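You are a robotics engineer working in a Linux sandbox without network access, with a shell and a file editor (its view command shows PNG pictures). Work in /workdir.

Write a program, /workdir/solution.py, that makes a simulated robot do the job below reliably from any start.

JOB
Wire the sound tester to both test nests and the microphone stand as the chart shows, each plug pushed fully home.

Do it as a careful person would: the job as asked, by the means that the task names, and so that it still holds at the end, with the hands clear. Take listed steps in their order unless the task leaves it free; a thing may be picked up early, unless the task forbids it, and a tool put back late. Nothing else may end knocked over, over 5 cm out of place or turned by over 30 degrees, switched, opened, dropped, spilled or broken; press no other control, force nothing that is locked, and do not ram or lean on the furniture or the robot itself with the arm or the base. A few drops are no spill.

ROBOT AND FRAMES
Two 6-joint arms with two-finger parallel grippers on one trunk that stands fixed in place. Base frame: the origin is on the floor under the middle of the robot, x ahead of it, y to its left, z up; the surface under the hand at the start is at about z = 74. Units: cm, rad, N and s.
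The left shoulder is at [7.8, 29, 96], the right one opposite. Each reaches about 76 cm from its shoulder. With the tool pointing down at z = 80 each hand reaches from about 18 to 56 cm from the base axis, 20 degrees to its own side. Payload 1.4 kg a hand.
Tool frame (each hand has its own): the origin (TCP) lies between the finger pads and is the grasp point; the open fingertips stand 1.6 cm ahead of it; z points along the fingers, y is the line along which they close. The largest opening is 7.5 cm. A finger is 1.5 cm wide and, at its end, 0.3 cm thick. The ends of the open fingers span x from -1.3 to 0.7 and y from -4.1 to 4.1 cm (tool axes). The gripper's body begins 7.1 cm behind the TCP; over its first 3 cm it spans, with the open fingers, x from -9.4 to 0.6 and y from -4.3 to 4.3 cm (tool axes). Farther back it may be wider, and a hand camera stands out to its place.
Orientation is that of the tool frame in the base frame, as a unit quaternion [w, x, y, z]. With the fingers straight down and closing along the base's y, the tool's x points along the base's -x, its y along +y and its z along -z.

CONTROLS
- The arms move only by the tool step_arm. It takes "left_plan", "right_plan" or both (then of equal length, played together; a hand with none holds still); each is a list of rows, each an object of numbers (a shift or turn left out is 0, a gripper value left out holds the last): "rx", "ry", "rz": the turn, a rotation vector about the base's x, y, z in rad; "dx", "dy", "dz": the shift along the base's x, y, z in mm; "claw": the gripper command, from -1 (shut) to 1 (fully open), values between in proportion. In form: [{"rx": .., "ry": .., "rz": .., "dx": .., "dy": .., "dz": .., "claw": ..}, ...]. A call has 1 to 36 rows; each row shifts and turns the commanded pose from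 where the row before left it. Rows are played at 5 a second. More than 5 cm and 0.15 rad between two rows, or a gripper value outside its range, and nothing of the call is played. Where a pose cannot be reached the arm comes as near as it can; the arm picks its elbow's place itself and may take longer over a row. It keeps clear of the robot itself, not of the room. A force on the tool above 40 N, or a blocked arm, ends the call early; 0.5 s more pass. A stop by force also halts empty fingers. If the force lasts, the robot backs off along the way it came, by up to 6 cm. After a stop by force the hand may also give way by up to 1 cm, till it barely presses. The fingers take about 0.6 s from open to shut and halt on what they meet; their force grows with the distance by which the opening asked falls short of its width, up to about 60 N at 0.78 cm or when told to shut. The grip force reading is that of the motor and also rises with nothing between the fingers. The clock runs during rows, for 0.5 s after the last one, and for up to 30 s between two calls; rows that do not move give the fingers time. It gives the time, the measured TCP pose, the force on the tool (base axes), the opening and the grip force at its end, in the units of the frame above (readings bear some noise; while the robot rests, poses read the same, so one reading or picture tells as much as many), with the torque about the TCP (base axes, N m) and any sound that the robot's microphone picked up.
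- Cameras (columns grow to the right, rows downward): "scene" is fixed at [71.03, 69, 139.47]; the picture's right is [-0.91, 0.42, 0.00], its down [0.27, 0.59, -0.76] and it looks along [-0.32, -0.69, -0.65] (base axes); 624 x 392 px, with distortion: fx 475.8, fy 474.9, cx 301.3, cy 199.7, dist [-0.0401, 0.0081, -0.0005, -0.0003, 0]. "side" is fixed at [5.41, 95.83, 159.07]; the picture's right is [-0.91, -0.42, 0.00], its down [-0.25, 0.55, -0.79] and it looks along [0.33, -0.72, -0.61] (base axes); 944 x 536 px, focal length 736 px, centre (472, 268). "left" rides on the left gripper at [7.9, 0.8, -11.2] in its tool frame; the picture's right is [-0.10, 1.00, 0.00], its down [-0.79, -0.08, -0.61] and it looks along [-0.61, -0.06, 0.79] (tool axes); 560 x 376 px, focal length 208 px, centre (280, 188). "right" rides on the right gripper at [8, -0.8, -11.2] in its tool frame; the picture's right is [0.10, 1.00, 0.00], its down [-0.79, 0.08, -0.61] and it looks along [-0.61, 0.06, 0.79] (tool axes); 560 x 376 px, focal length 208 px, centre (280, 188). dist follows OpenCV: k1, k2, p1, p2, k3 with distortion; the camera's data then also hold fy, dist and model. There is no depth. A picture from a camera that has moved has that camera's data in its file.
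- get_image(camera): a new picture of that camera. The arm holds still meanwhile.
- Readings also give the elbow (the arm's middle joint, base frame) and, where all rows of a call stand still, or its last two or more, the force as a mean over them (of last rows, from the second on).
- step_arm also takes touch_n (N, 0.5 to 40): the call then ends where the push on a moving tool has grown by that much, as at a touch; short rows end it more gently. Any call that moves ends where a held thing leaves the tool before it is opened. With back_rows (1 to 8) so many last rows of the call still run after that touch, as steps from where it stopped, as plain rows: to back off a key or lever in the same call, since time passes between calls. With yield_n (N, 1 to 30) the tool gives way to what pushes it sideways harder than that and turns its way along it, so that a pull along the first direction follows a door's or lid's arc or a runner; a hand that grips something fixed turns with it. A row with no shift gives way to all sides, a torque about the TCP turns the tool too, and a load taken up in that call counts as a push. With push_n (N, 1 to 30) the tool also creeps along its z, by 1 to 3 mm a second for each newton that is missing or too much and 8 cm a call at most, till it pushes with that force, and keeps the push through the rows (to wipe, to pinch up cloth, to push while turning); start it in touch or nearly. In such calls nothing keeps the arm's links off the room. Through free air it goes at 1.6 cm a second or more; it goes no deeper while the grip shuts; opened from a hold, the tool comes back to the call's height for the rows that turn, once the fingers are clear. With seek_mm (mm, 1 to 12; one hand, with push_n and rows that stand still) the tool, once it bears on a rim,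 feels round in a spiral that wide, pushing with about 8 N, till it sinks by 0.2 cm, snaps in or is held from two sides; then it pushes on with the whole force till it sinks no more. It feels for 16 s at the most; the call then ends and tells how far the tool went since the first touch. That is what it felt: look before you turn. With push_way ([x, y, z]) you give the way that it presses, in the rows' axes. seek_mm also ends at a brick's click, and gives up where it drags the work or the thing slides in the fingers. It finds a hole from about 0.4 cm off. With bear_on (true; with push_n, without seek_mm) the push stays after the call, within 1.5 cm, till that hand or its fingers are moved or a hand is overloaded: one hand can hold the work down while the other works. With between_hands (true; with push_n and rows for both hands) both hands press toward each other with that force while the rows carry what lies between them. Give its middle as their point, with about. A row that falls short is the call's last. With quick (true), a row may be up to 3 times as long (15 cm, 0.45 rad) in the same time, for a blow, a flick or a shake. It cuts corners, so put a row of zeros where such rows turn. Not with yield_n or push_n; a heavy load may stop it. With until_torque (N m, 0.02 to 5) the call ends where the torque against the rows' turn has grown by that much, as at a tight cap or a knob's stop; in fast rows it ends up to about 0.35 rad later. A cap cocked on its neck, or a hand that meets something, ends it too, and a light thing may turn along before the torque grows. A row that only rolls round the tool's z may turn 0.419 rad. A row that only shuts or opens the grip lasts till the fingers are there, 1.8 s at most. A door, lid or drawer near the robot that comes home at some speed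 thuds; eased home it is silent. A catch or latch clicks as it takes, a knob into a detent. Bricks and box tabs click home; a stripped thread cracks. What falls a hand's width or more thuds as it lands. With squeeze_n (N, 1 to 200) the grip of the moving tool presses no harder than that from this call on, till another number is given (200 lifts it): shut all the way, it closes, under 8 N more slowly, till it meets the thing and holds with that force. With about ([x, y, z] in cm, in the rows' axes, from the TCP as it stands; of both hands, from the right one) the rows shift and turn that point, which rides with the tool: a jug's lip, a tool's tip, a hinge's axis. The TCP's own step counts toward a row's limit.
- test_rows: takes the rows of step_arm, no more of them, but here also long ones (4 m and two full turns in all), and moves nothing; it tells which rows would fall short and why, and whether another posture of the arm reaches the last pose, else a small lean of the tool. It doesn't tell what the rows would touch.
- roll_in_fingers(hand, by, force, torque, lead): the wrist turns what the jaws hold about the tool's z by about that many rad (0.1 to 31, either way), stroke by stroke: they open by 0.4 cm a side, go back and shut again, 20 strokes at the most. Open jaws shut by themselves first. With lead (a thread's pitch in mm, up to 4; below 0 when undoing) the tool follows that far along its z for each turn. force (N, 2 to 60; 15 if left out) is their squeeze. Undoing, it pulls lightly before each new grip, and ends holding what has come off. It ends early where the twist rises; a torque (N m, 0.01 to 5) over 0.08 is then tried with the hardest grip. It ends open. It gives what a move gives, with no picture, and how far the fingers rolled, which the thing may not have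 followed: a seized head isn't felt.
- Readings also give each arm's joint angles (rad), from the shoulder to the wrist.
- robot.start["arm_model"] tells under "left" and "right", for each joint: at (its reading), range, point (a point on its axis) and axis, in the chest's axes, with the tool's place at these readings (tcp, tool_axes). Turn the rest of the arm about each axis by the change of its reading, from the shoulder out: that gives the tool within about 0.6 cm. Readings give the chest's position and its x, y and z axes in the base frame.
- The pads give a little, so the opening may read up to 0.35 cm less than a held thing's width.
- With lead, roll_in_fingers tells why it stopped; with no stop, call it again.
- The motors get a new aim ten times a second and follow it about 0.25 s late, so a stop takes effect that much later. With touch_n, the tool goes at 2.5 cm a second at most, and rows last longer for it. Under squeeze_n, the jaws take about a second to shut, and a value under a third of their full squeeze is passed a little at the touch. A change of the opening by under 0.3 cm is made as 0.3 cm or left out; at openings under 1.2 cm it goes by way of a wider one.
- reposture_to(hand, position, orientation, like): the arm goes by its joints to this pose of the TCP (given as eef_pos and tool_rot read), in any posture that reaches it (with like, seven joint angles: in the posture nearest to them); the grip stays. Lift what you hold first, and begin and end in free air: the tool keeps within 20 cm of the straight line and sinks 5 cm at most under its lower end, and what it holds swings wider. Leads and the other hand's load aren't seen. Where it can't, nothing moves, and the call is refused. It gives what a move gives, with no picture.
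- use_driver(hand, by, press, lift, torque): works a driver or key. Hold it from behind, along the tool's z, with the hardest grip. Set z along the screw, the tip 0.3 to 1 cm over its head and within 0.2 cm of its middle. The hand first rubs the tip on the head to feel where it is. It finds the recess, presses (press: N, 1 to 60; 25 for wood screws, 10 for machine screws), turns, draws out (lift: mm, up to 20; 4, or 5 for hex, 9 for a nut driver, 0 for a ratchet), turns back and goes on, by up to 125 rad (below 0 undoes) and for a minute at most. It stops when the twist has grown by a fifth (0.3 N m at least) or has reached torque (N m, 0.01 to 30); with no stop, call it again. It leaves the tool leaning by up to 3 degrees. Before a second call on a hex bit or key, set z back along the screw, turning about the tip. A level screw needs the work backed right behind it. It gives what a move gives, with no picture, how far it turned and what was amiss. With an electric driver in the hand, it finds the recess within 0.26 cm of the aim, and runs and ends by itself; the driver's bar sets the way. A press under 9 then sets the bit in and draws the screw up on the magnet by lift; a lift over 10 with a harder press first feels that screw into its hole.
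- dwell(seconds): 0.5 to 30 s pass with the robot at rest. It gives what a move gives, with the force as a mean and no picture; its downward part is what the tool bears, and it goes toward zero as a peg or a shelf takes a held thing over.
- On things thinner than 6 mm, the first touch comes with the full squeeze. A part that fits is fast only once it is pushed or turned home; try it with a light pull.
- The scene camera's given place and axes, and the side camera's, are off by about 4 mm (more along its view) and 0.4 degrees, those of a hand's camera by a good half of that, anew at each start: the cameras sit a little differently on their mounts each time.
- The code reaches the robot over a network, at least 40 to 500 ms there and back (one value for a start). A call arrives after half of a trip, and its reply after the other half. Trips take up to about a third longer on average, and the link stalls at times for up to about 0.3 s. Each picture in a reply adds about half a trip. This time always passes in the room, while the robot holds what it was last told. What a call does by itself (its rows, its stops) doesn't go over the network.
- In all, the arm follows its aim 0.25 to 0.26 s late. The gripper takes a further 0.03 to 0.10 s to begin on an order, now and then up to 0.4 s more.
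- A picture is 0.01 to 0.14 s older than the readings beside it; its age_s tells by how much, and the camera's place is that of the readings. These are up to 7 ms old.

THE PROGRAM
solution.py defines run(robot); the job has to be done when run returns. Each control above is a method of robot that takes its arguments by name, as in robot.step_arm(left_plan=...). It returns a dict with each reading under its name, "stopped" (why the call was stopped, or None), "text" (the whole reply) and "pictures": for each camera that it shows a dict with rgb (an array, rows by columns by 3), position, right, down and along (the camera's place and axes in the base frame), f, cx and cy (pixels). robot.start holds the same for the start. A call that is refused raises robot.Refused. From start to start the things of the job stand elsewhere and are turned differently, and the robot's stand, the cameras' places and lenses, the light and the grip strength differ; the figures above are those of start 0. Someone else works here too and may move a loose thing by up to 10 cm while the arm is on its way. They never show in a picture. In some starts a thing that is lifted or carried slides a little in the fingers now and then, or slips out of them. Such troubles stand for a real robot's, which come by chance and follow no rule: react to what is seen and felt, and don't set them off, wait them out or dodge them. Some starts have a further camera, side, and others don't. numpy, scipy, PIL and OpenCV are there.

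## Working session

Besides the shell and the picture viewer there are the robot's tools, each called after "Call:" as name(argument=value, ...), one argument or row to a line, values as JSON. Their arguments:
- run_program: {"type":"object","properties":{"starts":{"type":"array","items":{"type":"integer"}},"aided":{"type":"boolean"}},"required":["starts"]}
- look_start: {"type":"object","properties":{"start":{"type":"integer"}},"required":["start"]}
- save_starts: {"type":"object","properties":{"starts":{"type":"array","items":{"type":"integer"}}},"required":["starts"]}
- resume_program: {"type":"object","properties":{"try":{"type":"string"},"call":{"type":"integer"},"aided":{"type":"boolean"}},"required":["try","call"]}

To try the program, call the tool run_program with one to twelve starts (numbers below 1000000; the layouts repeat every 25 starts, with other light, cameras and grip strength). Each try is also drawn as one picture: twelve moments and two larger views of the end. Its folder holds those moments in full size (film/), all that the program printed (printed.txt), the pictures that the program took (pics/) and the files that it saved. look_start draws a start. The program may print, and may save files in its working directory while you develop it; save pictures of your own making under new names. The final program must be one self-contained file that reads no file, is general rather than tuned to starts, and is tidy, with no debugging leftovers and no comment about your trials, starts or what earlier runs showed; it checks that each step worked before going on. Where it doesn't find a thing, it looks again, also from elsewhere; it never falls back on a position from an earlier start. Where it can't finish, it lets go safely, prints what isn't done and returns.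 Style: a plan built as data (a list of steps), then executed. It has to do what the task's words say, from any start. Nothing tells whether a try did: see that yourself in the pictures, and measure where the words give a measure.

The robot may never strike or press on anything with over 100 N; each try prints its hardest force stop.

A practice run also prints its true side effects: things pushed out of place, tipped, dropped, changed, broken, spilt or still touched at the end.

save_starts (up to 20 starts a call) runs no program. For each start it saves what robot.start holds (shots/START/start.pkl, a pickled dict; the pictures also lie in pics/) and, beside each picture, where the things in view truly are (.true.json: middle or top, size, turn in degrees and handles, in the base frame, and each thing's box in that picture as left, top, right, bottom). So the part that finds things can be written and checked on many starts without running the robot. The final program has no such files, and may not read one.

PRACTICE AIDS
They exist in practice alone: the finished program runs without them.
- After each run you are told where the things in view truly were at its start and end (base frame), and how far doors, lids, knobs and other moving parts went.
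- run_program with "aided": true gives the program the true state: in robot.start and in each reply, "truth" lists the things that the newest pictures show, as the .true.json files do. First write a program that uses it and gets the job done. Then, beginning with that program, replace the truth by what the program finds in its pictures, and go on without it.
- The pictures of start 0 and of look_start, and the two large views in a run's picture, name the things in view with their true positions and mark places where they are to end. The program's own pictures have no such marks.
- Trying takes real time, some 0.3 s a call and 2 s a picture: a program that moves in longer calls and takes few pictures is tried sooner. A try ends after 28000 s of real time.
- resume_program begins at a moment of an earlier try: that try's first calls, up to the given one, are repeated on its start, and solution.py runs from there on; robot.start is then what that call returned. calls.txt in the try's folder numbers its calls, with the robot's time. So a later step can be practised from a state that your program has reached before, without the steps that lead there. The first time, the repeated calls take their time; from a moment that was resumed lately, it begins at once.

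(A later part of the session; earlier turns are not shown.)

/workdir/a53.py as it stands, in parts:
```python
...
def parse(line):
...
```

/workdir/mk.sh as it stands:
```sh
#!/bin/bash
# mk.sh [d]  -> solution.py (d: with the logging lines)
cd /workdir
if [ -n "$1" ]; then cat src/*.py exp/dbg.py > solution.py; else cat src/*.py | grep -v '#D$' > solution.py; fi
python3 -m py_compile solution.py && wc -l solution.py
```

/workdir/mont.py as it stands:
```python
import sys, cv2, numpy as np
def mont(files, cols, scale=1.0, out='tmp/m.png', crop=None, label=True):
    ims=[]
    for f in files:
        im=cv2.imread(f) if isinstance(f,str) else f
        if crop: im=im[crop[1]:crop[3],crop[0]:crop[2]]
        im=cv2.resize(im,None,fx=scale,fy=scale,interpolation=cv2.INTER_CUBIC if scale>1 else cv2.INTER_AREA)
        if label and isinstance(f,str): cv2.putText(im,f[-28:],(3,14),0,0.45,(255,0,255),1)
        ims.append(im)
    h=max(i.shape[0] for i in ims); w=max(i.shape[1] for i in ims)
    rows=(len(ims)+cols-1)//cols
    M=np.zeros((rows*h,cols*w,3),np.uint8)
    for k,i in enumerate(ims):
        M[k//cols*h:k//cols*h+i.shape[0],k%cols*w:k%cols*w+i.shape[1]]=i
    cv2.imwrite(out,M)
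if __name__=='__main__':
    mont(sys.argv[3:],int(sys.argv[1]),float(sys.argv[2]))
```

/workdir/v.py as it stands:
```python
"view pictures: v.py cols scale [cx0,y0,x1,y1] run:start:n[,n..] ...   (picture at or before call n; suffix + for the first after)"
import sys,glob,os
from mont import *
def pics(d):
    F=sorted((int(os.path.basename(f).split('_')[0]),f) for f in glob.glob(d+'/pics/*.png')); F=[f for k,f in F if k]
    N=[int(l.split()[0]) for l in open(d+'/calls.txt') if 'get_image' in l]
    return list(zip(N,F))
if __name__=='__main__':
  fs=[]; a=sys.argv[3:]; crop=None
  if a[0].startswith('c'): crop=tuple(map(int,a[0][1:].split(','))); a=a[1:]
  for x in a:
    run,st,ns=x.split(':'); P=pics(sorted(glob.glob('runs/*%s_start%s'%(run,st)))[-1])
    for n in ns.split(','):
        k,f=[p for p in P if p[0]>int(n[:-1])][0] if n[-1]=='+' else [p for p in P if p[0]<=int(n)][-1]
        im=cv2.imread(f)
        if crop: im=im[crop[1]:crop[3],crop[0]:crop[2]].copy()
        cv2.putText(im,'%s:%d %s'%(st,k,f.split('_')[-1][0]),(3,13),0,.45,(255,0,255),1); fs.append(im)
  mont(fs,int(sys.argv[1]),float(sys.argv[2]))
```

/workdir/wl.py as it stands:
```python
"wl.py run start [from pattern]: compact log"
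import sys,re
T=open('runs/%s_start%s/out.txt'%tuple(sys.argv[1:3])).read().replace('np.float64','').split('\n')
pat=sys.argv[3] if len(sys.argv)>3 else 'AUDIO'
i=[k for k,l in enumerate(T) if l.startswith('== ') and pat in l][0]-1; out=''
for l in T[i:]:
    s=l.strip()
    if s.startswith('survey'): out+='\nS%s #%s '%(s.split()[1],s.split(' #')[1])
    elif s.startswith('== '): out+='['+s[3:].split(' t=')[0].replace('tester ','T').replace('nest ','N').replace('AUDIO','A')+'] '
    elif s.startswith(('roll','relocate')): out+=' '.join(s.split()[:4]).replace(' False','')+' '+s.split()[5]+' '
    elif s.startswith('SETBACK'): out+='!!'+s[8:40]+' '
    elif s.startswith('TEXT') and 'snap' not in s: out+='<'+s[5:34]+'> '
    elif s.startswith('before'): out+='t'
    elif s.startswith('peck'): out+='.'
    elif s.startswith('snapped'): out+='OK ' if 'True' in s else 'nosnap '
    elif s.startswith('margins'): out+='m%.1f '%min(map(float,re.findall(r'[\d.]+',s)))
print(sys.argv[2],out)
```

Call:
run_program(
  starts=[575,576,578,581,582,583,589,592,593,595,597,598],
  aided=true,
)

```text
start 575: the program ran to its end; ended at 1202 s after 632 calls; force stops 0; side effects: none; picture: runs/033_start575/film.png
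truly, at the start (base frame, cm): red lead middle [47.4, 26.9, 74.2]; red plug middle [43.3, 34.8, 74.6], turned -114.0 degrees; red plug middle [41.2, 30.0, 74.6], turned -114.0 degrees; white lead middle [43.8, 11.9, 74.3]; white plug middle [33.8, 14.7, 74.6], turned -97.0 degrees; white plug middle [33.2, 9.6, 74.6], turned -97.0 degrees; white lead middle [42.6, -4.9, 74.3]; white plug middle [34.3, 2.8, 74.6], turned -120.0 degrees; white plug middle [31.7, -1.6, 74.6], turned -120.0 degrees; red lead middle [35.0, -3.7, 74.7]; red plug middle [24.2, -3.9, 74.6], turned -74.0 degrees; red plug middle [25.6, -8.9, 74.6], turned -74.0 degrees; yellow lead middle [39.5, -29.4, 74.3]; yellow plug middle [31.2, -20.4, 74.7], turned -125.0 degrees; yellow plug middle [28.2, -24.6, 74.7], turned -125.0 degrees; test speaker middle [63.8, 28.0, 80.6], turned -90.0 degrees
truly, at the end (base frame, cm): red lead middle [53.7, 18.2, 87.4]; red plug middle [53.0, 25.4, 79.7], turned -87.0 degrees; red plug middle [53.1, 15.0, 80.3], turned -83.0 degrees; white lead middle [53.0, 18.7, 81.6]; white plug middle [53.0, 30.6, 79.5], turned 171.0 degrees; white plug middle [53.0, 10.5, 80.1], turned -124.0 degrees; white lead middle [51.9, -6.7, 82.3]; white plug middle [53.0, 6.0, 80.1], turned -118.0 degrees; white plug middle [53.0, -18.6, 79.5], turned -12.0 degrees; red lead middle [55.4, -4.7, 89.3]; red plug middle [53.0, 1.5, 80.3], turned -162.0 degrees; red plug middle [53.0, -13.4, 79.7], turned -78.0 degrees; yellow lead middle [50.8, -17.1, 81.0]; yellow plug middle [53.0, -28.2, 78.7], turned 172.0 degrees; yellow plug middle [53.0, -3.0, 79.3], turned 166.0 degrees
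yellow lead: the plug doesn't snap in
All leads are plugged in.

start 576: the program ran to its end; ended at 998 s after 536 calls; force stops 0; side effects: none; picture: runs/033_start576/film.png
truly, at the start (base frame, cm): red lead middle [42.3, 16.6, 74.3]; red plug middle [35.3, 22.1, 74.6], turned -71.0 degrees; red plug middle [37.0, 17.2, 74.6], turned -71.0 degrees; white lead middle [39.3, 2.2, 74.3]; white plug middle [29.3, 5.1, 74.6], turned -95.0 degrees; white plug middle [28.9, -0.1, 74.6], turned -96.0 degrees; white lead middle [34.3, -0.9, 74.6]; white plug middle [23.6, -4.9, 74.6], turned -56.0 degrees; white plug middle [26.5, -9.2, 74.6], turned -56.0 degrees; red lead middle [36.9, -15.5, 74.3]; red plug middle [26.2, -15.1, 74.6], turned -78.0 degrees; red plug middle [27.2, -20.1, 74.6], turned -79.0 degrees; yellow lead middle [40.0, -32.2, 74.3]; yellow plug middle [29.3, -35.5, 74.7], turned -63.0 degrees; yellow plug middle [31.6, -40.1, 74.7], turned -63.0 degrees; test speaker middle [58.8, -26.0, 80.6], turned -90.0 degrees
truly, at the end (base frame, cm): red lead middle [47.9, 5.5, 83.3]; red plug middle [48.0, 15.4, 79.7], turned -117.0 degrees; red plug middle [48.0, 5.0, 80.3], turned -129.0 degrees; white lead middle [48.6, 9.2, 81.6]; white plug middle [48.0, 20.6, 79.5], turned 177.0 degrees; white plug middle [48.0, 0.5, 80.1], turned -132.0 degrees; white lead middle [47.3, -17.5, 82.4]; white plug middle [48.1, -4.0, 80.1], turned -174.0 degrees; white plug middle [48.0, -28.6, 79.5], turned 173.0 degrees; red lead middle [52.5, -15.7, 88.3]; red plug middle [48.0, -8.5, 80.3], turned -108.0 degrees; red plug middle [48.0, -23.4, 79.7], turned -90.0 degrees; yellow lead middle [51.1, -26.4, 87.4]; yellow plug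 middle [48.0, -13.0, 79.3], turned -94.0 degrees; yellow plug middle [48.0, -38.2, 78.7], turned -109.0 degrees; test speaker middle [58.8, -26.0, 80.6], turned -90.0 degrees
All leads are plugged in.

start 578: the program ran to its end; ended at 1376 s after 789 calls; force stops 1, the hardest at 45 N; side effects: none; picture: runs/033_start578/film.png
truly, at the start (base frame, cm): red lead middle [48.3, 20.1, 75.8]; red plug middle [40.5, 24.8, 74.6], turned -81.0 degrees; red plug middle [41.4, 19.7, 74.6], turned -81.0 degrees; white lead middle [37.1, 10.7, 74.3]; white plug middle [26.1, 11.0, 74.6], turned -78.0 degrees; white plug middle [27.2, 6.0, 74.6], turned -78.0 degrees; white lead middle [42.9, -6.0, 74.3]; white plug middle [34.1, 1.2, 74.6], turned -116.0 degrees; white plug middle [31.8, -3.5, 74.6], turned -116.0 degrees; red lead middle [45.7, -16.7, 74.5]; red plug middle [38.1, -10.7, 74.6], turned -112.0 degrees; red plug middle [36.1, -15.5, 74.6], turned -112.0 degrees; yellow lead middle [44.8, -33.5, 74.3]; yellow plug middle [35.3, -35.0, 74.7], turned -96.0 degrees; yellow plug middle [34.7, -40.1, 74.7], turned -96.0 degrees; test speaker middle [63.8, 23.0, 80.6], turned -90.0 degrees
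truly, at the end (base frame, cm): red lead middle [51.6, 11.6, 86.1]; red plug middle [53.0, 20.4, 79.7], turned -89.0 degrees; red plug middle [53.0, 10.0, 80.3], turned -85.0 degrees; white lead middle [55.1, 17.5, 85.1]; white plug middle [53.0, 5.5, 80.1], turned 145.0 degrees; white plug middle [53.0, 25.6, 79.5], turned -50.0 degrees; white lead middle [53.5, -12.0, 84.1]; white plug middle [53.0, 1.0, 80.1], turned -130.0 degrees; white plug middle [53.0, -23.6, 79.5], turned -36.0 degrees; red lead middle [53.2, -11.6, 82.6]; red plug middle [53.0, -3.5, 80.3], turned -88.0 degrees; red plug middle [53.0, -18.4, 79.7], turned -89.0 degrees; yellow lead middle [54.6, -20.9, 84.1]; yellow plug middle [53.0, -33.2, 78.7], turned -87.0 degrees; yellow plug middle [53.0, -8.0, 79.3], turned -39.0 degrees
stopped in row 5 (left hand): the force on the tool passed its limit at 45 N (the readings are from after the stop); the commanded pose is now the measured one
white lead: the plug doesn't snap in
white lead: the fingers can't get down to the plug
white lead: there is no plug between the fingers
white lead: the fingers can't get down to the plug
white lead: the fingers can't get down to the plug
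white lead: the fingers can't get down to the plug
All leads are plugged in.

start 581: the program ran to its end; ended at 1174 s after 581 calls; force stops 0; side effects: none; picture: runs/033_start581/film.png
truly, at the start (base frame, cm): red lead middle [35.4, 16.7, 74.3]; red plug middle [24.3, 16.0, 74.6], turned -73.0 degrees; red plug middle [25.8, 11.0, 74.6], turned -73.0 degrees; white lead middle [46.0, 1.4, 74.9]; white plug middle [38.2, 4.7, 74.6], turned -108.0 degrees; white plug middle [36.7, -0.3, 74.6], turned -108.0 degrees; white lead middle [37.2, 4.5, 74.3]; white plug middle [25.9, 3.7, 74.6], turned -73.0 degrees; white plug middle [27.5, -1.3, 74.6], turned -73.0 degrees; red lead middle [45.2, -18.6, 74.3]; red plug middle [35.1, -17.2, 74.6], turned -65.0 degrees; red plug middle [37.3, -21.8, 74.6], turned -65.0 degrees; yellow lead middle [43.4, -34.7, 74.3]; yellow plug middle [32.1, -36.3, 74.7], turned -81.0 degrees; yellow plug middle [32.9, -41.4, 74.7], turned -81.0 degrees; test speaker middle [63.8, -26.0, 80.6], turned -90.0 degrees
truly, at the end (base frame, cm): red lead middle [53.9, 10.1, 81.3]; red plug middle [53.0, 15.4, 79.7], turned -117.0 degrees; red plug middle [53.1, 5.0, 80.3], turned -18.0 degrees; white lead middle [54.5, 9.1, 83.7]; white plug middle [53.0, 0.5, 80.1], turned -132.0 degrees; white plug middle [53.0, 20.6, 79.5], turned -83.0 degrees; white lead middle [52.6, -17.5, 82.3]; white plug middle [53.0, -4.0, 80.1], turned 158.0 degrees; white plug middle [53.0, -28.6, 79.5], turned 170.0 degrees; red lead middle [52.3, -19.3, 81.9]; red plug middle [53.0, -8.5, 80.3], turned -132.0 degrees; red plug middle [53.0, -23.4, 79.7], turned -93.0 degrees; yellow lead middle [55.5, -27.2, 85.1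]; yellow plug middle [53.0, -13.0, 79.3], turned -62.0 degrees; yellow plug middle [53.0, -38.2, 78.7], turned -109.0 degrees
All leads are plugged in.

start 582: the program ran to its end; ended at 1484 s after 947 calls; force stops 1, the hardest at 46 N; side effects: none; picture: runs/033_start582/film.png
truly, at the start (base frame, cm): red lead middle [41.3, 29.2, 74.3]; red plug middle [34.4, 36.9, 74.6], turned -81.0 degrees; red plug middle [35.2, 31.8, 74.6], turned -81.0 degrees; white lead middle [33.0, 13.9, 74.3]; white plug middle [22.8, 18.0, 74.6], turned -98.0 degrees; white plug middle [22.1, 12.9, 74.6], turned -98.0 degrees; white lead middle [34.4, 2.3, 74.3]; white plug middle [23.0, 2.7, 74.6], turned -79.0 degrees; white plug middle [24.0, -2.4, 74.6], turned -79.0 degrees; red lead middle [41.4, -9.1, 74.2]; red plug middle [34.3, -5.2, 74.6], turned -109.0 degrees; red plug middle [32.6, -10.1, 74.6], turned -109.0 degrees; yellow lead middle [42.1, -20.8, 75.4]; yellow plug middle [33.2, -18.8, 74.7], turned -69.0 degrees; yellow plug middle [35.1, -23.6, 74.7], turned -69.0 degrees; test speaker middle [58.8, -16.0, 80.6], turned -90.0 degrees
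truly, at the end (base frame, cm): red lead middle [49.9, 18.7, 82.7]; red plug middle [48.0, 25.4, 79.7], turned -88.0 degrees; red plug middle [48.0, 15.0, 80.3], turned -119.0 degrees; white lead middle [49.7, 18.5, 82.7]; white plug middle [48.0, 30.6, 79.5], turned -159.0 degrees; white plug middle [48.0, 10.5, 80.1], turned 126.0 degrees; white lead middle [48.4, -4.3, 84.6]; white plug middle [48.0, 6.0, 80.1], turned -127.0 degrees; white plug middle [48.0, -18.6, 79.5], turned 24.0 degrees; red lead middle [49.1, -8.5, 82.1]; red plug middle [48.0, 1.5, 80.3], turned 83.0 degrees; red plug middle [48.0, -13.4, 79.7], turned -82.0 degrees; yellow lead middle [46.4, -17.4, 84.1]; yellow plug middle [48.0, -3.0, 79.3], turned -63.0 degrees; yellow plug middle [48.0, -28.2, 78.7], turned -104.0 degrees; test speaker middle [58.8, 28.0, 80.6], turned -90.0 degrees
stopped in row 12 (right hand): the force on the tool passed its limit at 46 N (the readings are from after the stop); the commanded pose is now the measured one
white lead: the plug doesn't snap in
All leads are plugged in.

start 583: the program ran to its end; ended at 831 s after 513 calls; force stops 0; side effects: none; picture: runs/033_start583/film.png
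truly, at the start (base frame, cm): red lead middle [47.3, 18.1, 76.1]; red plug middle [41.0, 26.4, 74.6], turned -128.0 degrees; red plug middle [37.9, 22.4, 74.6], turned -128.0 degrees; white lead middle [37.9, 11.6, 74.3]; white plug middle [27.0, 11.7, 74.6], turned -77.0 degrees; white plug middle [28.2, 6.7, 74.6], turned -77.0 degrees; white lead middle [45.2, -3.9, 74.2]; white plug middle [35.3, -2.2, 74.6], turned -88.0 degrees; white plug middle [35.5, -7.4, 74.6], turned -88.0 degrees; red lead middle [42.3, -16.3, 74.3]; red plug middle [32.3, -12.3, 74.6], turned -98.0 degrees; red plug middle [31.6, -17.4, 74.6], turned -98.0 degrees; yellow lead middle [44.4, -29.1, 74.3]; yellow plug middle [34.1, -33.4, 74.7], turned -69.0 degrees; yellow plug middle [35.9, -38.2, 74.7], turned -69.0 degrees; test speaker middle [63.8, -21.0, 80.6], turned -90.0 degrees
truly, at the end (base frame, cm): red lead middle [56.4, 12.8, 87.8]; red plug middle [53.0, 20.4, 79.7], turned -90.0 degrees; red plug middle [53.1, 10.0, 80.3], turned -68.0 degrees; white lead middle [54.3, 15.5, 88.6]; white plug middle [53.0, 5.5, 80.1], turned -99.0 degrees; white plug middle [53.0, 25.6, 79.5], turned 76.0 degrees; white lead middle [53.3, -9.6, 82.9]; white plug middle [53.0, 1.0, 80.1], turned -114.0 degrees; white plug middle [53.0, -23.6, 79.5], turned -55.0 degrees; red lead middle [53.4, -13.2, 82.4]; red plug middle [53.1, -3.5, 80.4], turned -180.0 degrees; red plug middle [53.0, -18.4, 79.7], turned -85.0 degrees; yellow lead middle [57.7, -20.5, 86.0]; yellow plug middle [53.0, -8.0, 79.3], turned -74.0 degrees; yellow plug middle [53.0, -33.2, 78.7], turned -102.0 degrees; test speaker middle [63.8, 23.0, 80.6], turned -90.0 degrees
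All leads are plugged in.

start 589: the program ran to its end; ended at 1219 s after 723 calls; force stops 0; side effects: none; picture: runs/033_start589/film.png
truly, at the start (base frame, cm): red lead middle [46.1, 31.3, 74.3]; red plug middle [38.2, 37.3, 74.6], turned -67.0 degrees; red plug middle [40.2, 32.5, 74.6], turned -67.0 degrees; white lead middle [37.5, 14.0, 74.3]; white plug middle [29.3, 21.4, 74.6], turned -118.0 degrees; white plug middle [26.9, 16.8, 74.6], turned -118.0 degrees; white lead middle [48.5, 7.8, 77.9]; white plug middle [38.7, 10.6, 74.6], turned -70.0 degrees; white plug middle [40.5, 5.7, 74.6], turned -70.0 degrees; red lead middle [37.0, -2.0, 74.3]; red plug middle [28.2, 4.2, 74.6], turned -111.0 degrees; red plug middle [26.4, -0.6, 74.6], turned -111.0 degrees; yellow lead middle [39.5, -14.0, 74.3]; yellow plug middle [27.7, -11.1, 74.7], turned -92.0 degrees; yellow plug middle [27.5, -16.3, 74.7], turned -92.0 degrees; test speaker middle [63.8, 33.0, 80.6], turned -90.0 degrees
truly, at the end (base frame, cm): red lead middle [53.6, 23.7, 82.1]; red plug middle [53.0, 30.4, 79.7], turned -80.0 degrees; red plug middle [53.0, 20.0, 80.3], turned -114.0 degrees; white lead middle [53.9, 22.8, 82.5]; white plug middle [53.0, 35.5, 79.5], turned 106.0 degrees; white plug middle [53.0, 15.5, 80.1], turned -118.0 degrees; white lead middle [51.0, -2.9, 81.0]; white plug middle [53.0, -13.6, 79.5], turned -78.0 degrees; white plug middle [53.0, 11.0, 80.1], turned -139.0 degrees; red lead middle [55.7, -2.6, 88.0]; red plug middle [53.0, 6.5, 80.3], turned -112.0 degrees; red plug middle [53.1, -8.4, 79.8], turned -2.0 degrees; yellow lead middle [53.4, -9.8, 86.7]; yellow plug middle [53.0, -23.2, 78.7], turned -73.0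 degrees; yellow plug middle [53.0, 2.0, 79.3], turned 80.0 degrees; test speaker middle [63.8, 33.0, 80.6], turned -90.0 degrees
All leads are plugged in.

start 592: the program ran to its end; ended at 1180 s after 661 calls; force stops 0; side effects: none; picture: runs/033_start592/film.png
truly, at the start (base frame, cm): red lead middle [41.8, 19.8, 74.2]; red plug middle [33.2, 22.7, 74.6], turned -69.0 degrees; red plug middle [35.0, 17.9, 74.6], turned -69.0 degrees; white lead middle [41.3, 5.8, 74.3]; white plug middle [34.7, 8.6, 74.6], turned -110.0 degrees; white plug middle [32.9, 3.8, 74.6], turned -110.0 degrees; white lead middle [29.2, 4.3, 74.3]; white plug middle [21.0, 10.4, 74.6], turned -64.0 degrees; white plug middle [23.2, 5.7, 74.6], turned -64.0 degrees; red lead middle [39.7, -14.7, 74.3]; red plug middle [29.5, -13.6, 74.6], turned -79.0 degrees; red plug middle [30.5, -18.7, 74.6], turned -79.0 degrees; yellow lead middle [42.4, -42.4, 74.1]; yellow plug middle [34.4, -33.2, 74.7], turned -128.0 degrees; yellow plug middle [31.3, -37.3, 74.7], turned -128.0 degrees; test speaker middle [58.8, 23.0, 80.6], turned -90.0 degrees
truly, at the end (base frame, cm): red lead middle [50.3, 12.7, 84.1]; red plug middle [48.0, 20.4, 79.7], turned -113.0 degrees; red plug middle [47.9, 9.9, 80.3], turned -125.0 degrees; white lead middle [46.2, -12.8, 82.2]; white plug middle [48.0, -23.6, 79.5], turned 160.0 degrees; white plug middle [48.0, 1.0, 80.1], turned -116.0 degrees; white lead middle [46.7, 13.3, 81.4]; white plug middle [48.0, 25.6, 79.5], turned -131.0 degrees; white plug middle [48.0, 5.5, 80.1], turned -133.0 degrees; red lead middle [48.7, -11.9, 82.5]; red plug middle [48.0, -3.5, 80.3], turned -123.0 degrees; red plug middle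 [48.0, -18.4, 79.7], turned -66.0 degrees; yellow lead middle [48.3, -22.0, 81.2]; yellow plug middle [48.0, -8.0, 79.3], turned -108.0 degrees; yellow plug middle [48.0, -33.2, 78.7], turned -87.0 degrees; test speaker middle [58.8, 23.0, 80.6], turned -90.0 degrees
white lead: the plug doesn't snap in
white lead: the plug isn't where it was
All leads are plugged in.

start 593: the program ran to its end; ended at 1226 s after 709 calls; force stops 0; side effects: none; picture: runs/033_start593/film.png
truly, at the start (base frame, cm): red lead middle [47.3, 38.9, 74.2]; red plug middle [37.2, 34.1, 74.6], turned -51.0 degrees; red plug middle [40.4, 30.1, 74.6], turned -51.0 degrees; white lead middle [45.4, 12.1, 74.3]; white plug middle [37.1, 15.8, 74.6], turned -109.0 degrees; white plug middle [35.5, 10.9, 74.6], turned -109.0 degrees; white lead middle [35.8, -0.2, 74.2]; white plug middle [25.0, 2.6, 74.6], turned -96.0 degrees; white plug middle [24.4, -2.5, 74.6], turned -96.0 degrees; red lead middle [45.4, -9.5, 74.3]; red plug middle [37.6, -5.7, 74.6], turned -113.0 degrees; red plug middle [35.6, -10.5, 74.6], turned -113.0 degrees; yellow lead middle [45.8, -22.5, 74.3]; yellow plug middle [36.5, -25.2, 74.7], turned -70.0 degrees; yellow plug middle [38.2, -30.0, 74.7], turned -70.0 degrees; test speaker middle [63.8, -16.0, 80.6], turned -90.0 degrees
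truly, at the end (base frame, cm): red lead middle [53.3, 20.0, 88.8]; red plug middle [53.0, 25.4, 79.7], turned 111.0 degrees; red plug middle [53.0, 15.0, 80.3], turned 62.0 degrees; white lead middle [51.4, 20.0, 80.7]; white plug middle [53.0, 30.6, 79.5], turned -119.0 degrees; white plug middle [53.0, 10.5, 80.1], turned -122.0 degrees; white lead middle [55.3, -6.5, 84.4]; white plug middle [53.0, 6.0, 80.1], turned -126.0 degrees; white plug middle [53.0, -18.6, 79.5], turned -13.0 degrees; red lead middle [52.3, -6.9, 81.0]; red plug middle [53.1, 1.5, 80.4], turned -145.0 degrees; red plug middle [53.0, -13.4, 79.7], turned -81.0 degrees; yellow lead middle [55.9, -15.5, 87.2]; yellow plug middle [53.0, -3.0, 79.3], turned -84.0 degrees; yellow plug middle [53.0, -28.2, 78.7], turned -96.0 degrees; test speaker middle [63.8, 28.0, 80.6], turned -90.0 degrees
red lead: the plug doesn't snap in
All leads are plugged in.

start 595: the program ran to its end; ended at 946 s after 573 calls; force stops 0; side effects: none; picture: runs/033_start595/film.png
truly, at the start (base frame, cm): red lead middle [47.0, 20.7, 74.2]; red plug middle [39.5, 25.7, 74.6], turned -82.0 degrees; red plug middle [40.3, 20.6, 74.6], turned -82.0 degrees; white lead middle [43.6, 4.6, 74.3]; white plug middle [35.4, 8.4, 74.6], turned -124.0 degrees; white plug middle [32.6, 4.1, 74.6], turned -124.0 degrees; white lead middle [46.8, -4.6, 74.2]; white plug middle [39.0, -0.4, 74.6], turned -86.0 degrees; white plug middle [39.4, -5.6, 74.6], turned -86.0 degrees; red lead middle [33.6, -6.7, 74.3]; red plug middle [25.0, 0.5, 74.6], turned -97.0 degrees; red plug middle [24.4, -4.7, 74.6], turned -97.0 degrees; yellow lead middle [46.9, -26.0, 74.3]; yellow plug middle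 [39.3, -23.4, 74.7], turned -107.0 degrees; yellow plug middle [37.7, -28.3, 74.7], turned -107.0 degrees; test speaker middle [63.8, -21.0, 80.6], turned -90.0 degrees
truly, at the end (base frame, cm): red lead middle [50.9, 12.3, 87.0]; red plug middle [53.0, 20.4, 79.7], turned -91.0 degrees; red plug middle [53.0, 10.0, 80.3], turned -123.0 degrees; white lead middle [53.0, 13.9, 81.5]; white plug middle [53.0, 25.6, 79.5], turned 129.0 degrees; white plug middle [53.0, 5.5, 80.1], turned -125.0 degrees; white lead middle [51.9, -11.5, 82.6]; white plug middle [53.0, 1.0, 80.1], turned 68.0 degrees; white plug middle [53.0, -23.6, 79.5], turned -129.0 degrees; red lead middle [51.5, -11.4, 80.8]; red plug middle [53.0, -3.5, 80.3], turned -72.0 degrees; red plug middle [53.0, -18.4, 79.7], turned 22.0 degrees; yellow lead middle [52.8, -21.4, 87.4]; yellow plug middle [53.0, -8.0, 79.3], turned -37.0 degrees; yellow plug middle [53.0, -33.2, 78.7], turned -102.0 degrees; test speaker middle [63.8, -21.0, 80.6], turned -90.0 degrees
All leads are plugged in.

start 597: the program ran to its end; ended at 977 s after 552 calls; force stops 0; side effects: none; picture: runs/033_start597/film.png
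truly, at the start (base frame, cm): red lead middle [47.3, 38.1, 76.6]; red plug middle [41.4, 47.3, 74.6], turned -127.0 degrees; red plug middle [38.3, 43.2, 74.6], turned -127.0 degrees; white lead middle [40.7, 28.9, 74.3]; white plug middle [29.8, 27.6, 74.6], turned -69.0 degrees; white plug middle [31.6, 22.7, 74.6], turned -69.0 degrees; white lead middle [40.4, 6.9, 74.3]; white plug middle [30.1, 11.7, 74.6], turned -102.0 degrees; white plug middle [29.0, 6.7, 74.6], turned -102.0 degrees; red lead middle [49.7, -1.3, 76.8]; red plug middle [40.9, 3.8, 74.6], turned -106.0 degrees; red plug middle [39.4, -1.2, 74.6], turned -106.0 degrees; yellow lead middle [45.2, -12.1, 74.3]; yellow plug middle [34.7, -15.3, 74.7], turned -63.0 degrees; yellow plug middle [37.0, -19.9, 74.7], turned -64.0 degrees; test speaker middle [63.8, -6.0, 80.6], turned -90.0 degrees
truly, at the end (base frame, cm): red lead middle [58.3, 28.6, 86.7]; red plug middle [53.0, 35.4, 79.7], turned -74.0 degrees; red plug middle [53.0, 25.0, 80.3], turned -50.0 degrees; white lead middle [56.1, 30.5, 87.9]; white plug middle [53.0, 40.6, 79.5], turned -123.0 degrees; white plug middle [53.0, 20.5, 80.1], turned -92.0 degrees; white lead middle [53.1, 3.4, 84.4]; white plug middle [53.0, 16.0, 80.1], turned -116.0 degrees; white plug middle [53.0, -8.6, 79.5], turned -20.0 degrees; red lead middle [51.4, 4.6, 89.8]; red plug middle [53.0, 11.5, 80.3], turned -135.0 degrees; red plug middle [53.0, -3.4, 79.7], turned -70.0 degrees; yellow lead middle [55.2, -6.3, 88.0]; yellow plug middle [53.0, 7.0, 79.3], turned -106.0 degrees; yellow plug middle [53.0, -18.2, 78.7], turned -85.0 degrees; test speaker middle [63.8, 38.0, 80.6], turned -90.0 degrees
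All leads are plugged in.

start 598: the program ran to its end; ended at 1146 s after 657 calls; force stops 0; side effects: none; picture: runs/033_start598/film.png
truly, at the start (base frame, cm): red lead middle [41.0, 22.0, 74.3]; red plug middle [34.9, 31.3, 74.6], turned -100.0 degrees; red plug middle [34.0, 26.2, 74.6], turned -100.0 degrees; white lead middle [37.7, 2.7, 74.3]; white plug middle [28.6, 8.8, 74.6], turned -110.0 degrees; white plug middle [26.8, 4.0, 74.6], turned -110.0 degrees; white lead middle [33.9, -5.7, 74.3]; white plug middle [23.3, -1.4, 74.6], turned -99.0 degrees; white plug middle [22.5, -6.5, 74.6], turned -99.0 degrees; red lead middle [32.7, -20.2, 74.3]; red plug middle [22.7, -16.3, 74.6], turned -97.0 degrees; red plug middle [22.1, -21.4, 74.6], turned -97.0 degrees; yellow lead middle [37.8, -37.3, 74.3]; yellow plug middle [27.4, -30.9, 74.7], turned -110.0 degrees; yellow plug middle [25.6, -35.7, 74.7], turned -110.0 degrees; test speaker middle [58.8, -21.0, 80.6], turned -90.0 degrees
truly, at the end (base frame, cm): red lead middle [47.8, 13.3, 81.3]; red plug middle [48.0, 20.4, 79.7], turned -92.0 degrees; red plug middle [48.0, 10.0, 80.3], turned -106.0 degrees; white lead middle [48.6, 14.0, 81.9]; white plug middle [48.0, 25.6, 79.5], turned 166.0 degrees; white plug middle [48.0, 5.5, 80.1], turned -129.0 degrees; white lead middle [47.6, -12.1, 84.0]; white plug middle [48.0, 1.0, 80.2], turned -137.0 degrees; white plug middle [48.1, -23.6, 79.5], turned -19.0 degrees; red lead middle [49.3, -10.7, 83.8]; red plug middle [48.0, -3.5, 80.3], turned -101.0 degrees; red plug middle [48.1, -18.4, 79.8], turned -87.0 degrees; yellow lead middle [47.3, -22.5, 81.6]; yellow plug middle [48.0, -8.0, 79.3],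 turned 163.0 degrees; yellow plug middle [48.0, -33.2, 78.7], turned -104.0 degrees; test speaker middle [58.8, 23.0, 80.6], turned -90.0 degrees
All leads are plugged in.
```

```bash
cd /workdir; for s in 575 578 582 589 592 593 598; do python3 wl.py 033 $s MIC | sed 's/^\(S[0-9] #[0-9]*\) [^[]*\[/\1 [/' | cut -c1-200 | grep -v " t\.\{1,3\}OK $"; done; tail -1 runs/033_start598/out.txt
```

```text
575 
S1 #11 [stand MIC] roll right 0.0 y(-25.2,-30.4,-34)1.00 t.nosnap !!the plug doesn't snap in 
S6 #93 [stand MIC] roll right 0.0 y(-20.6,-18.6,-1)0.99 <hoist [-24.  -34.    0.7]> 
S1 #225 [N2 POWER] roll right 0.0 r(-28.8,-15.3,15)1.04 tt.OK 
578 
S1 #350 [TA 1] roll left 0.0 w(-28.1,9.9,11)0.97 t.<397 stopped in row 5 (left ha> nosnap !!the plug doesn't snap in 
S1 #472 [N1 A] roll left 0.0 w(-14.3,18.5,17)0.74 !!the fingers can't get down to th 
S1 #487 [N1 A] roll left -0.3 w(-14.3,18.4,18)0.68 !!there is no plug between the fin 
S1 #504 [N1 A] roll left 0.3 w(-14.2,18.3,21)0.82 !!the fingers can't get down to th 
S1 #522 [N1 A] relocate left 0.6 w(-14.2,18.2,22)0.84 !!the fingers can't get down to th 
S1 #538 [N1 A] relocate left 0.9 w(-14.1,18.0,23)0.82 !!the fingers can't get down to th [unplug TA 1 [-24.   24.    0.6]] <566 heard: pop> 
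582 
S1 #72 [TMIC] roll right 0.3 y(-11.4,-27.7,-24)1.01 t........<175 stopped in row 12 (right > OK 
S1 #367 [N2 A] roll right 0.0 w(-22.8,-8.9,15)0.97 t.......OK 
S1 #475 [TA 1] roll left 0.0 w(-27.1,7.2,-7)0.90 tttt.nosnap !!the plug doesn't snap in 
S2 #641 [N1 A] relocate left 0.6 w(-7.6,5.8,-16)0.60 
S1 #729 [N1 POWER] roll left 0.0 r(-15.1,30.6,9)1.01 tt..........OK 
S1 #892 [TPOWER 1] roll left 0.3 r(-12.6,25.0,2)1.02 tt.OK 
589 
S1 #68 [TMIC] roll right 0.0 y(-25.4,-30.0,2)1.04 t.............OK 
S1 #235 [TPOWER 2] roll left 0.0 r(-26.1,-6.2,-21)1.04 tt.OK 
S1 #356 [N2 A] roll right 0.0 w(-13.2,-5.5,-2)0.96 <hoist [-24.  -28.    0.6]> 
S1 #446 [TA 2] relocate right 0.0 w(-21.2,-28.1,36)0.98 
592 
S1 #124 [N2 POWER] roll right 0.0 r(-19.0,-20.0,11)1.00 tt.OK 
S1 #220 [N2 A] roll right 0.0 w(-14.5,8.1,-20)1.00 <hoist [-24.  -26.    0.6]> 
S1 #247 [N2 A] roll right 0.0 w(-22.8,-26.5,80)0.96 t..nosnap !!the plug doesn't snap in 
S1 #425 [TA 1] roll left 0.0 w(-28.2,8.9,26)0.49 !!the plug isn't where it was 
S1 #589 [TPOWER 1] roll left 0.0 r(-15.0,16.8,18)1.04 ttt.OK 
593 
S2 #165 [TPOWER 2] roll left 0.0 r(-16.8,-10.9,-36)0.90 tt.......OK 
S1 #533 [N1 POWER] roll left 0.0 r(-17.0,27.2,38)1.04 t.nosnap !!the plug doesn't snap in 
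S1 #651 [TPOWER 1] roll left 0.0 r(-14.7,16.9,-13)1.03 tt.OK 
598 
S1 #242 [TA 2] roll left -0.3 w(-25.9,-2.3,-9)0.96 t..........OK 
r[ 0.  19.4  5.7] t1 r[0.  9.  6.3] t1 w[ 0.  24.6  5.5] t0 w[0.  4.5 6.1] t0 w[0.  0.  6.2] t0 w[  0.1 -24.6   5.5] t2 r[ 0.  -4.5  6.3] t0 r[  0.1 -19.4   5.8] t2 y[ 0.  -9.   5.3] t0 y[  0.  -34.2   4.7] t0
```

```bash
cd /workdir && A=""; for s in 575 578 582 592 593; do n=$(grep -B22 "snapped False" runs/033_start$s/out.txt | grep "F 6\|F10" | tail -1 | grep -o "#[0-9]*" | tr -d '#'); A="$A 033:$s:$n"; done; echo $A; python3 v.py 3 1.9 c110,70,450,300 $A; grep -B24 -A6 "snapped False" runs/033_start578/out.txt | cut -c1-190; grep -B16 -A6 "snapped False" runs/033_start575/out.txt | cut -c1-190
```

```text
033:575:51 033:578:388 033:582:553 033:592:290 033:593:573
    above #357 w(-28.0,9.9,11)0.97 err [0.16 0.15 0.11] 0 tilt 90 est 88.5 crowd 0.00
    contact [-0.03 -0.03  0.01] [0.4, 1.1, 8.1] rise 0.11 open 2.38
    shut 1.06
     before #364 q0.71 w beta -0.4 (1.8) mid [0.33 1.09] ([-0.09  1.01]) op 1.06 edge [-1.77  4.11] F [ 6.  2. -2.] gap 0.00
     pressed #369 q0.69 w beta 10.2 (11.0) mid [0.35 1.15] ([-0.09  0.87]) op 1.15 edge [-2.01  1.01] F [  6.   3. -11.] gap 0.71
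     pressed #371 q0.69 w beta 33.9 (32.3) mid [0.28 1.14] ([-0.09  0.87]) op 1.15 edge [-2.58 -0.59] F [ 6.  1. -9.] gap 0.07
      F 0 q0.71 seen [-6.31  0.19  2.17] #379 sh 0.55 e12 op 1.09 rd [-6.31  0.19  2.17] F [ 3. -0. -2.] rot [0.3 1.6 0.4] | true-est [ 0.1  -0.    0.03] tilt 1
     after #379 q0.71 w beta 32.3 (32.3) mid [0.29 1.23] ([-0.09  0.87]) op 1.09
      F 0 q0.69 seen [ 0.24 -0.13  2.29] #381 sh 0.55 e15 op 1.09 rd [ 0.24 -0.13  2.29] F [-4. -0.  2.] rot [-0.  -1.  -0.2] | true-est [-0.01 -0.01  0.11] tilt 2
      F 0 q0.69 seen [ 0.3  -0.14  1.3 ] #383 sh 0.55 e15 op 1.09 rd [ 0.3  -0.14  1.3 ] F [-1. -1.  2.] rot [ 0.  -0.8 -0.1] | true-est [0.   0.05 0.1 ] tilt 2
      F 0 q0.67 seen [-0.18 -0.01  0.86] #385 sh 0.55 e15 op 1.09 rd [-0.18 -0.01  0.86] F [-1.  0. -0.] rot [-0.1  0.5 -0. ] | true-est [0.02 0.05 0.04] tilt 0
     peck -0.00 from [ 0.04 -0.04  0.4 ]
      F 6 q0.63 seen [-0.06 -0.01 -0.83] #388 sh 0.55 e15 op 1.09 rd [-0.27  0.05 -0.97] F [2. 1. 5.] rot [-0.1  0.3  0.1] | true-est [0.05 0.01 0.03] tilt 1
      push 9 [-0.38  0.06 -1.32] [-1. -0. 11.]
      push 9 [-0.33  0.07 -1.36] [-7.  1. 14.]
      push 12 [-0.49  0.15 -1.56] [-9. -1. 18.]
      push 15 [-0.5   0.11 -1.64] [-5. -1. 17.]
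      push 18 [-0.43  0.13 -1.72] [-7.  1. 19.]
      push 21 [-0.32  0.17 -1.83] [-9.  1. 21.]
      push 24 [-0.3   0.2  -1.94] [-11.   1.  24.]
      push 27 [-0.27  0.18 -2.22] [-14.  -1.  24.]
STOP 397 stopped in row 5 (left hand): the force on the tool passed its limit at 45 N (the readings are from after the 
     TEXT 397 stopped in row 5 (left hand): the force on the tool passed its limit at 45 N (the readings are from after the stop); the commanded pose is now the measured one
      push 30 [ 0.    0.1  -1.72] [-1. -1.  5.]
     snapped False 30
      push -6 [ 0.41  0.1  -1.27] [-4. -0. -4.]
      push -9 [ 0.49 -0.03 -1.14] [-6. -0. -7.]
      push -12 [ 0.54  0.07 -1.03] [-5. -0. -9.]
      push -15 [ 8.07 -0.07 14.26] [-0. -0.  0.]
   SETBACK the plug doesn't snap in
  survey 1 [np.float64(0.77)] #415 w (-13,-3,58)0.9 (-21,19,-82)1.0 | r (-14,24,9)0.9 (-13,18,10)0.8
      F 0 q0.66 seen [0.04 0.05 1.78] #44 sh 0.00 e11 op 1.33 rd [0.04 0.05 1.78] F [-3.  0.  2.] rot [-0.  -0.2  0.1] | true-est [-0.13 -0.05  0.02] tilt 0
      F 0 q0.78 seen [ 0.2  -0.12  1.14] #46 sh 0.03 e12 op 1.33 rd [ 0.2  -0.12  1.14] F [ 1. -0.  2.] rot [-0.3 -0.4 -0.3] | true-est [-0.07 -0.   -0.04] tilt 1
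      F 0 q0.70 seen [0.06 0.05 1.03] #48 sh 0.03 e16 op 1.33 rd [0.06 0.05 1.03] F [-1. -0. -2.] rot [-0.2 -0.1  0.1] | true-est [-0.05  0.04 -0.03] tilt 0
     peck -0.00 from [0.03 0.26 0.27]
      F 6 q0.82 seen [ 0.08  0.05 -0.66] #51 sh 0.03 e16 op 1.33 rd [-0.15  0.24 -0.94] F [ 4. -0.  2.] rot [-0.5  0.2  0.2] | true-est [-0.09 -0.08 -0.04] tilt 1
      push 9 [-0.28  0.02 -1.8 ] [ 4. -1.  4.]
      push 9 [-0.25  0.29 -2.26] [ 2. -2.  9.]
      push 9 [-0.2  -0.   -2.44] [-7. -1. 14.]
      push 12 [-0.38  0.3  -3.25] [-5. -1. 14.]
      push 12 [-0.42  0.03 -3.4 ] [-5. -0. 18.]
      push 15 [-0.25  0.01 -3.41] [-8. -0. 16.]
      push 18 [-0.28  0.01 -3.54] [-9. -0. 17.]
      push 21 [-0.19  0.01 -3.68] [-11.  -0.  20.]
      push 24 [-0.15  0.09 -3.79] [-11.  -1.  20.]
      push 27 [-0.09  0.01 -3.91] [-14.  -0.  21.]
      push 30 [-0.06  0.06 -4.07] [-15.  -1.  24.]
     snapped False 30
      push -6 [ 0.57  0.03 -2.82] [-5. -0. -9.]
      push -9 [ 0.65  0.31 -2.7 ] [ -6.  -2. -12.]
      push -12 [ 0.71  0.03 -2.59] [ -6.   1. -14.]
      push -15 [ 0.8   0.32 -2.34] [ -6.  -1. -16.]
      push -18 [ 0.78  0.04 -1.85] [ -7.  -1. -17.]
      push -21 [ 9.9   0.45 17.41] [-1.  0. -3.]
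```

View /workdir/tmp/m.png

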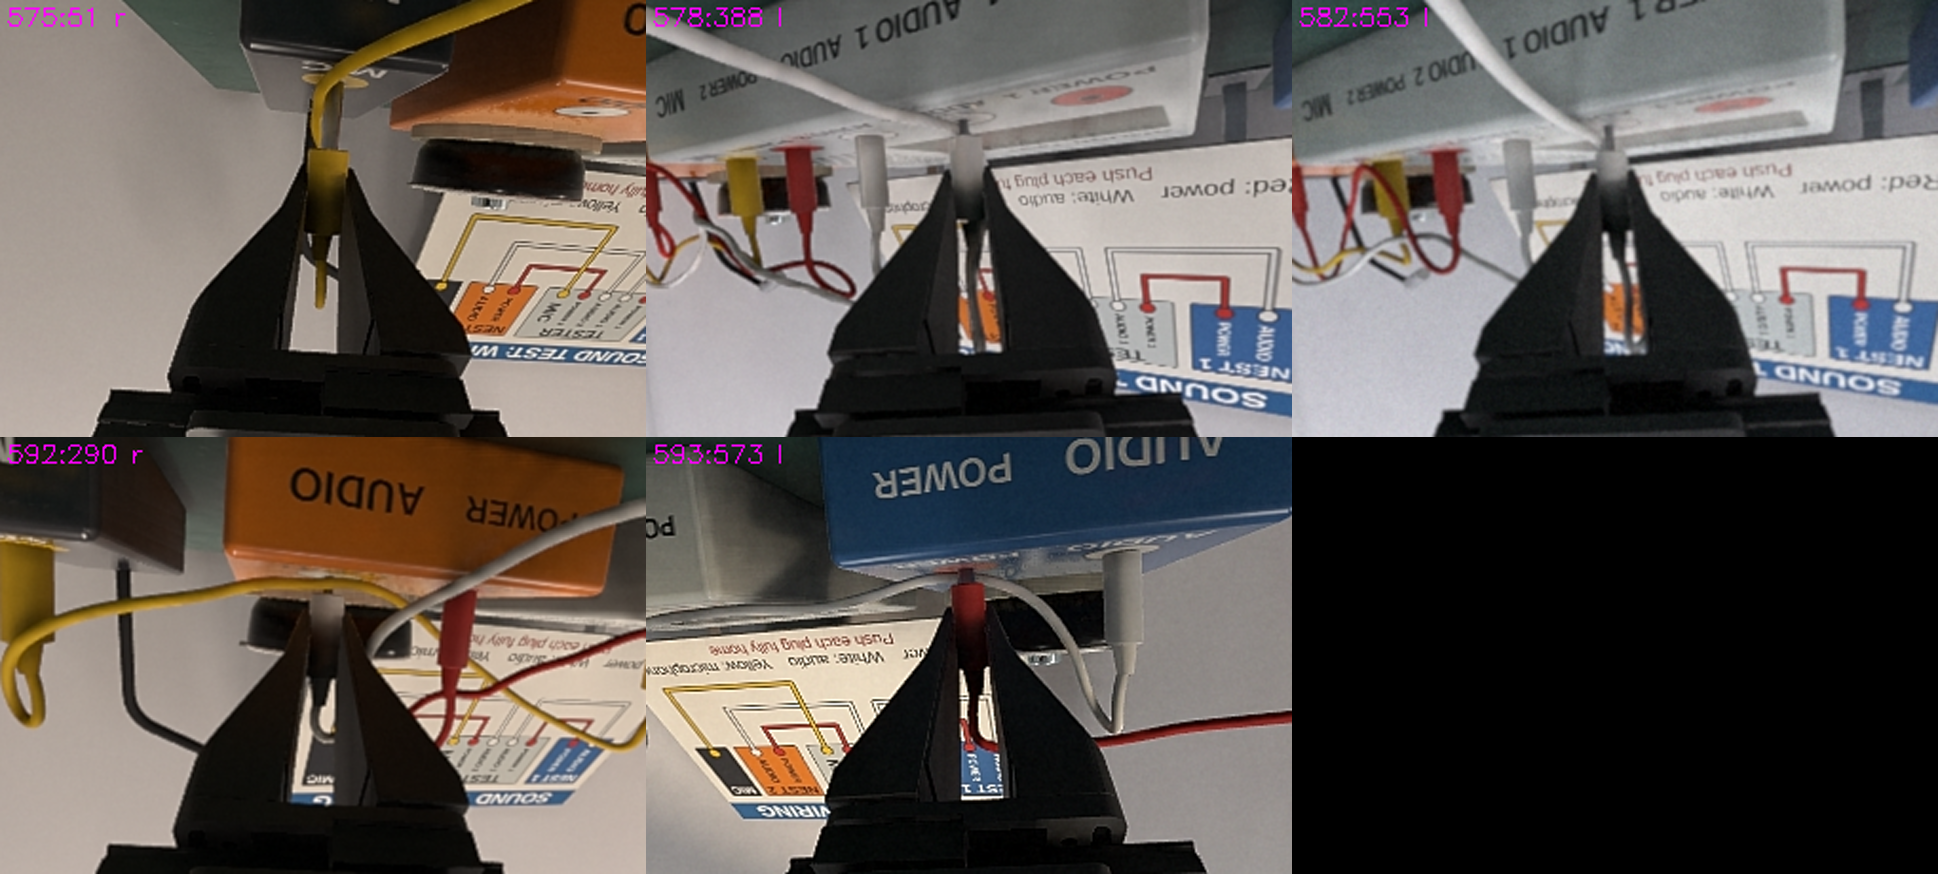

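```bash
cd /workdir && ./mk.sh && wc -l solution.py && grep -n '#D\|dbg\|open(\|imwrite\|pickle\|np.save' solution.py; awk 'length>120' solution.py | wc -l; python -c "import ast;ast.parse(open('solution.py').read())"; python -m pyflakes solution.py 2>&1 | head; diff final_030.py solution.py
```

```text
1747 solution.py
1747 solution.py
0
python3.13: No module named pyflakes
562,563c562,563
< CHART = [("tester MIC", "stand MIC"), ("tester POWER 2", "nest 2 POWER"), ("tester POWER 1", "nest 1 POWER"),
<          ("tester AUDIO 2", "nest 2 AUDIO"), ("tester AUDIO 1", "nest 1 AUDIO")]
---
> CHART = [("tester MIC", "stand MIC"), ("tester POWER 2", "nest 2 POWER"), ("tester AUDIO 2", "nest 2 AUDIO"),
>          ("tester AUDIO 1", "nest 1 AUDIO"), ("tester POWER 1", "nest 1 POWER")]
587a588,595
>     def crosses(self, other):
>         """Whether two wholly loose leads may lie across each other, by how their cables run on from their plugs."""
>         def course(lead):
>             points = np.concatenate([plug.at(-np.arange(0, 16, 0.5)) for plug in lead.loose])
>             return points[points[:, 0] < max(FRONT, points[0, 0] + 1), :2]
> 
>         return sum(map(bool, self.loose + other.loose)) == 4 and line_gap(course(self), course(other)) < 3
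> 
1052a1061,1065
> def far_end(arm, spot):
>     """About where the dangling end of a hoisted lead comes to lie as the held end is laid on a spot."""
>     return Plug(spot.colour, spot.nose + [6, -arm.side * 22, 0], heading(-arm.side * np.pi / 2))
> 
> 
1062c1075
<         area = spot.nose + np.mgrid[-3:10:0.3, -11:8:0.3, :1].reshape(3, -1).T * [1, arm.side, 1]
---
>         area = spot.nose + np.mgrid[-3:12:0.3, -25:5:0.3, :1].reshape(3, -1).T * [1, arm.side, 1]
1396a1410
>         p[0] += max(16 - np.linalg.norm(arm.from_shoulder(p)), 0)
1462c1476,1478
<         places = [np.minimum(above + [2, 0, 0] + aside * plug.aside, [-13, 99, 99]) for aside in (-10, 10)]
---
>         x, y, _ = plug.aside * np.copysign(1, plug.aside[1])
>         across = heading(np.clip(np.arctan2(y, x), 1.1, np.pi - 1.1))  # so that the fingers don't hide it
>         places = [np.minimum(above + [1, 0, 0] + aside * across, [-13, 99, 99]) for aside in (-10, 10)]
1567c1583,1586
<         socket = min(set(lead.sockets) - set(lead.seated), key=lambda name: abs(socket_place(name)[1] - y))
---
>         twin = next((other for other in self.leads if other.colour == lead.colour and other is not lead), None)
>         tangled = twin and lead.crosses(twin) and not lead.hoists
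>         sockets = sorted(set(lead.sockets) - set(lead.seated), key=lambda name: abs(socket_place(name)[1] - y))
>         socket = sockets[-1 if tangled else 0]  # a tangled lead is first taken off to its far socket's side
1582d1600
<             twin = next(other for other in self.leads if other.colour == lead.colour and other is not lead)
1585c1603
<         elif stranded and lead.hoists < 3 and not way.grip.pin_ahead:
---
>         elif (stranded or tangled) and lead.hoists < 3 and not way.grip.pin_ahead:
1608c1626
<         lead.loose = [self.refuge, None]
---
>         lead.loose = [self.refuge, far_end(arm, self.refuge)]
```

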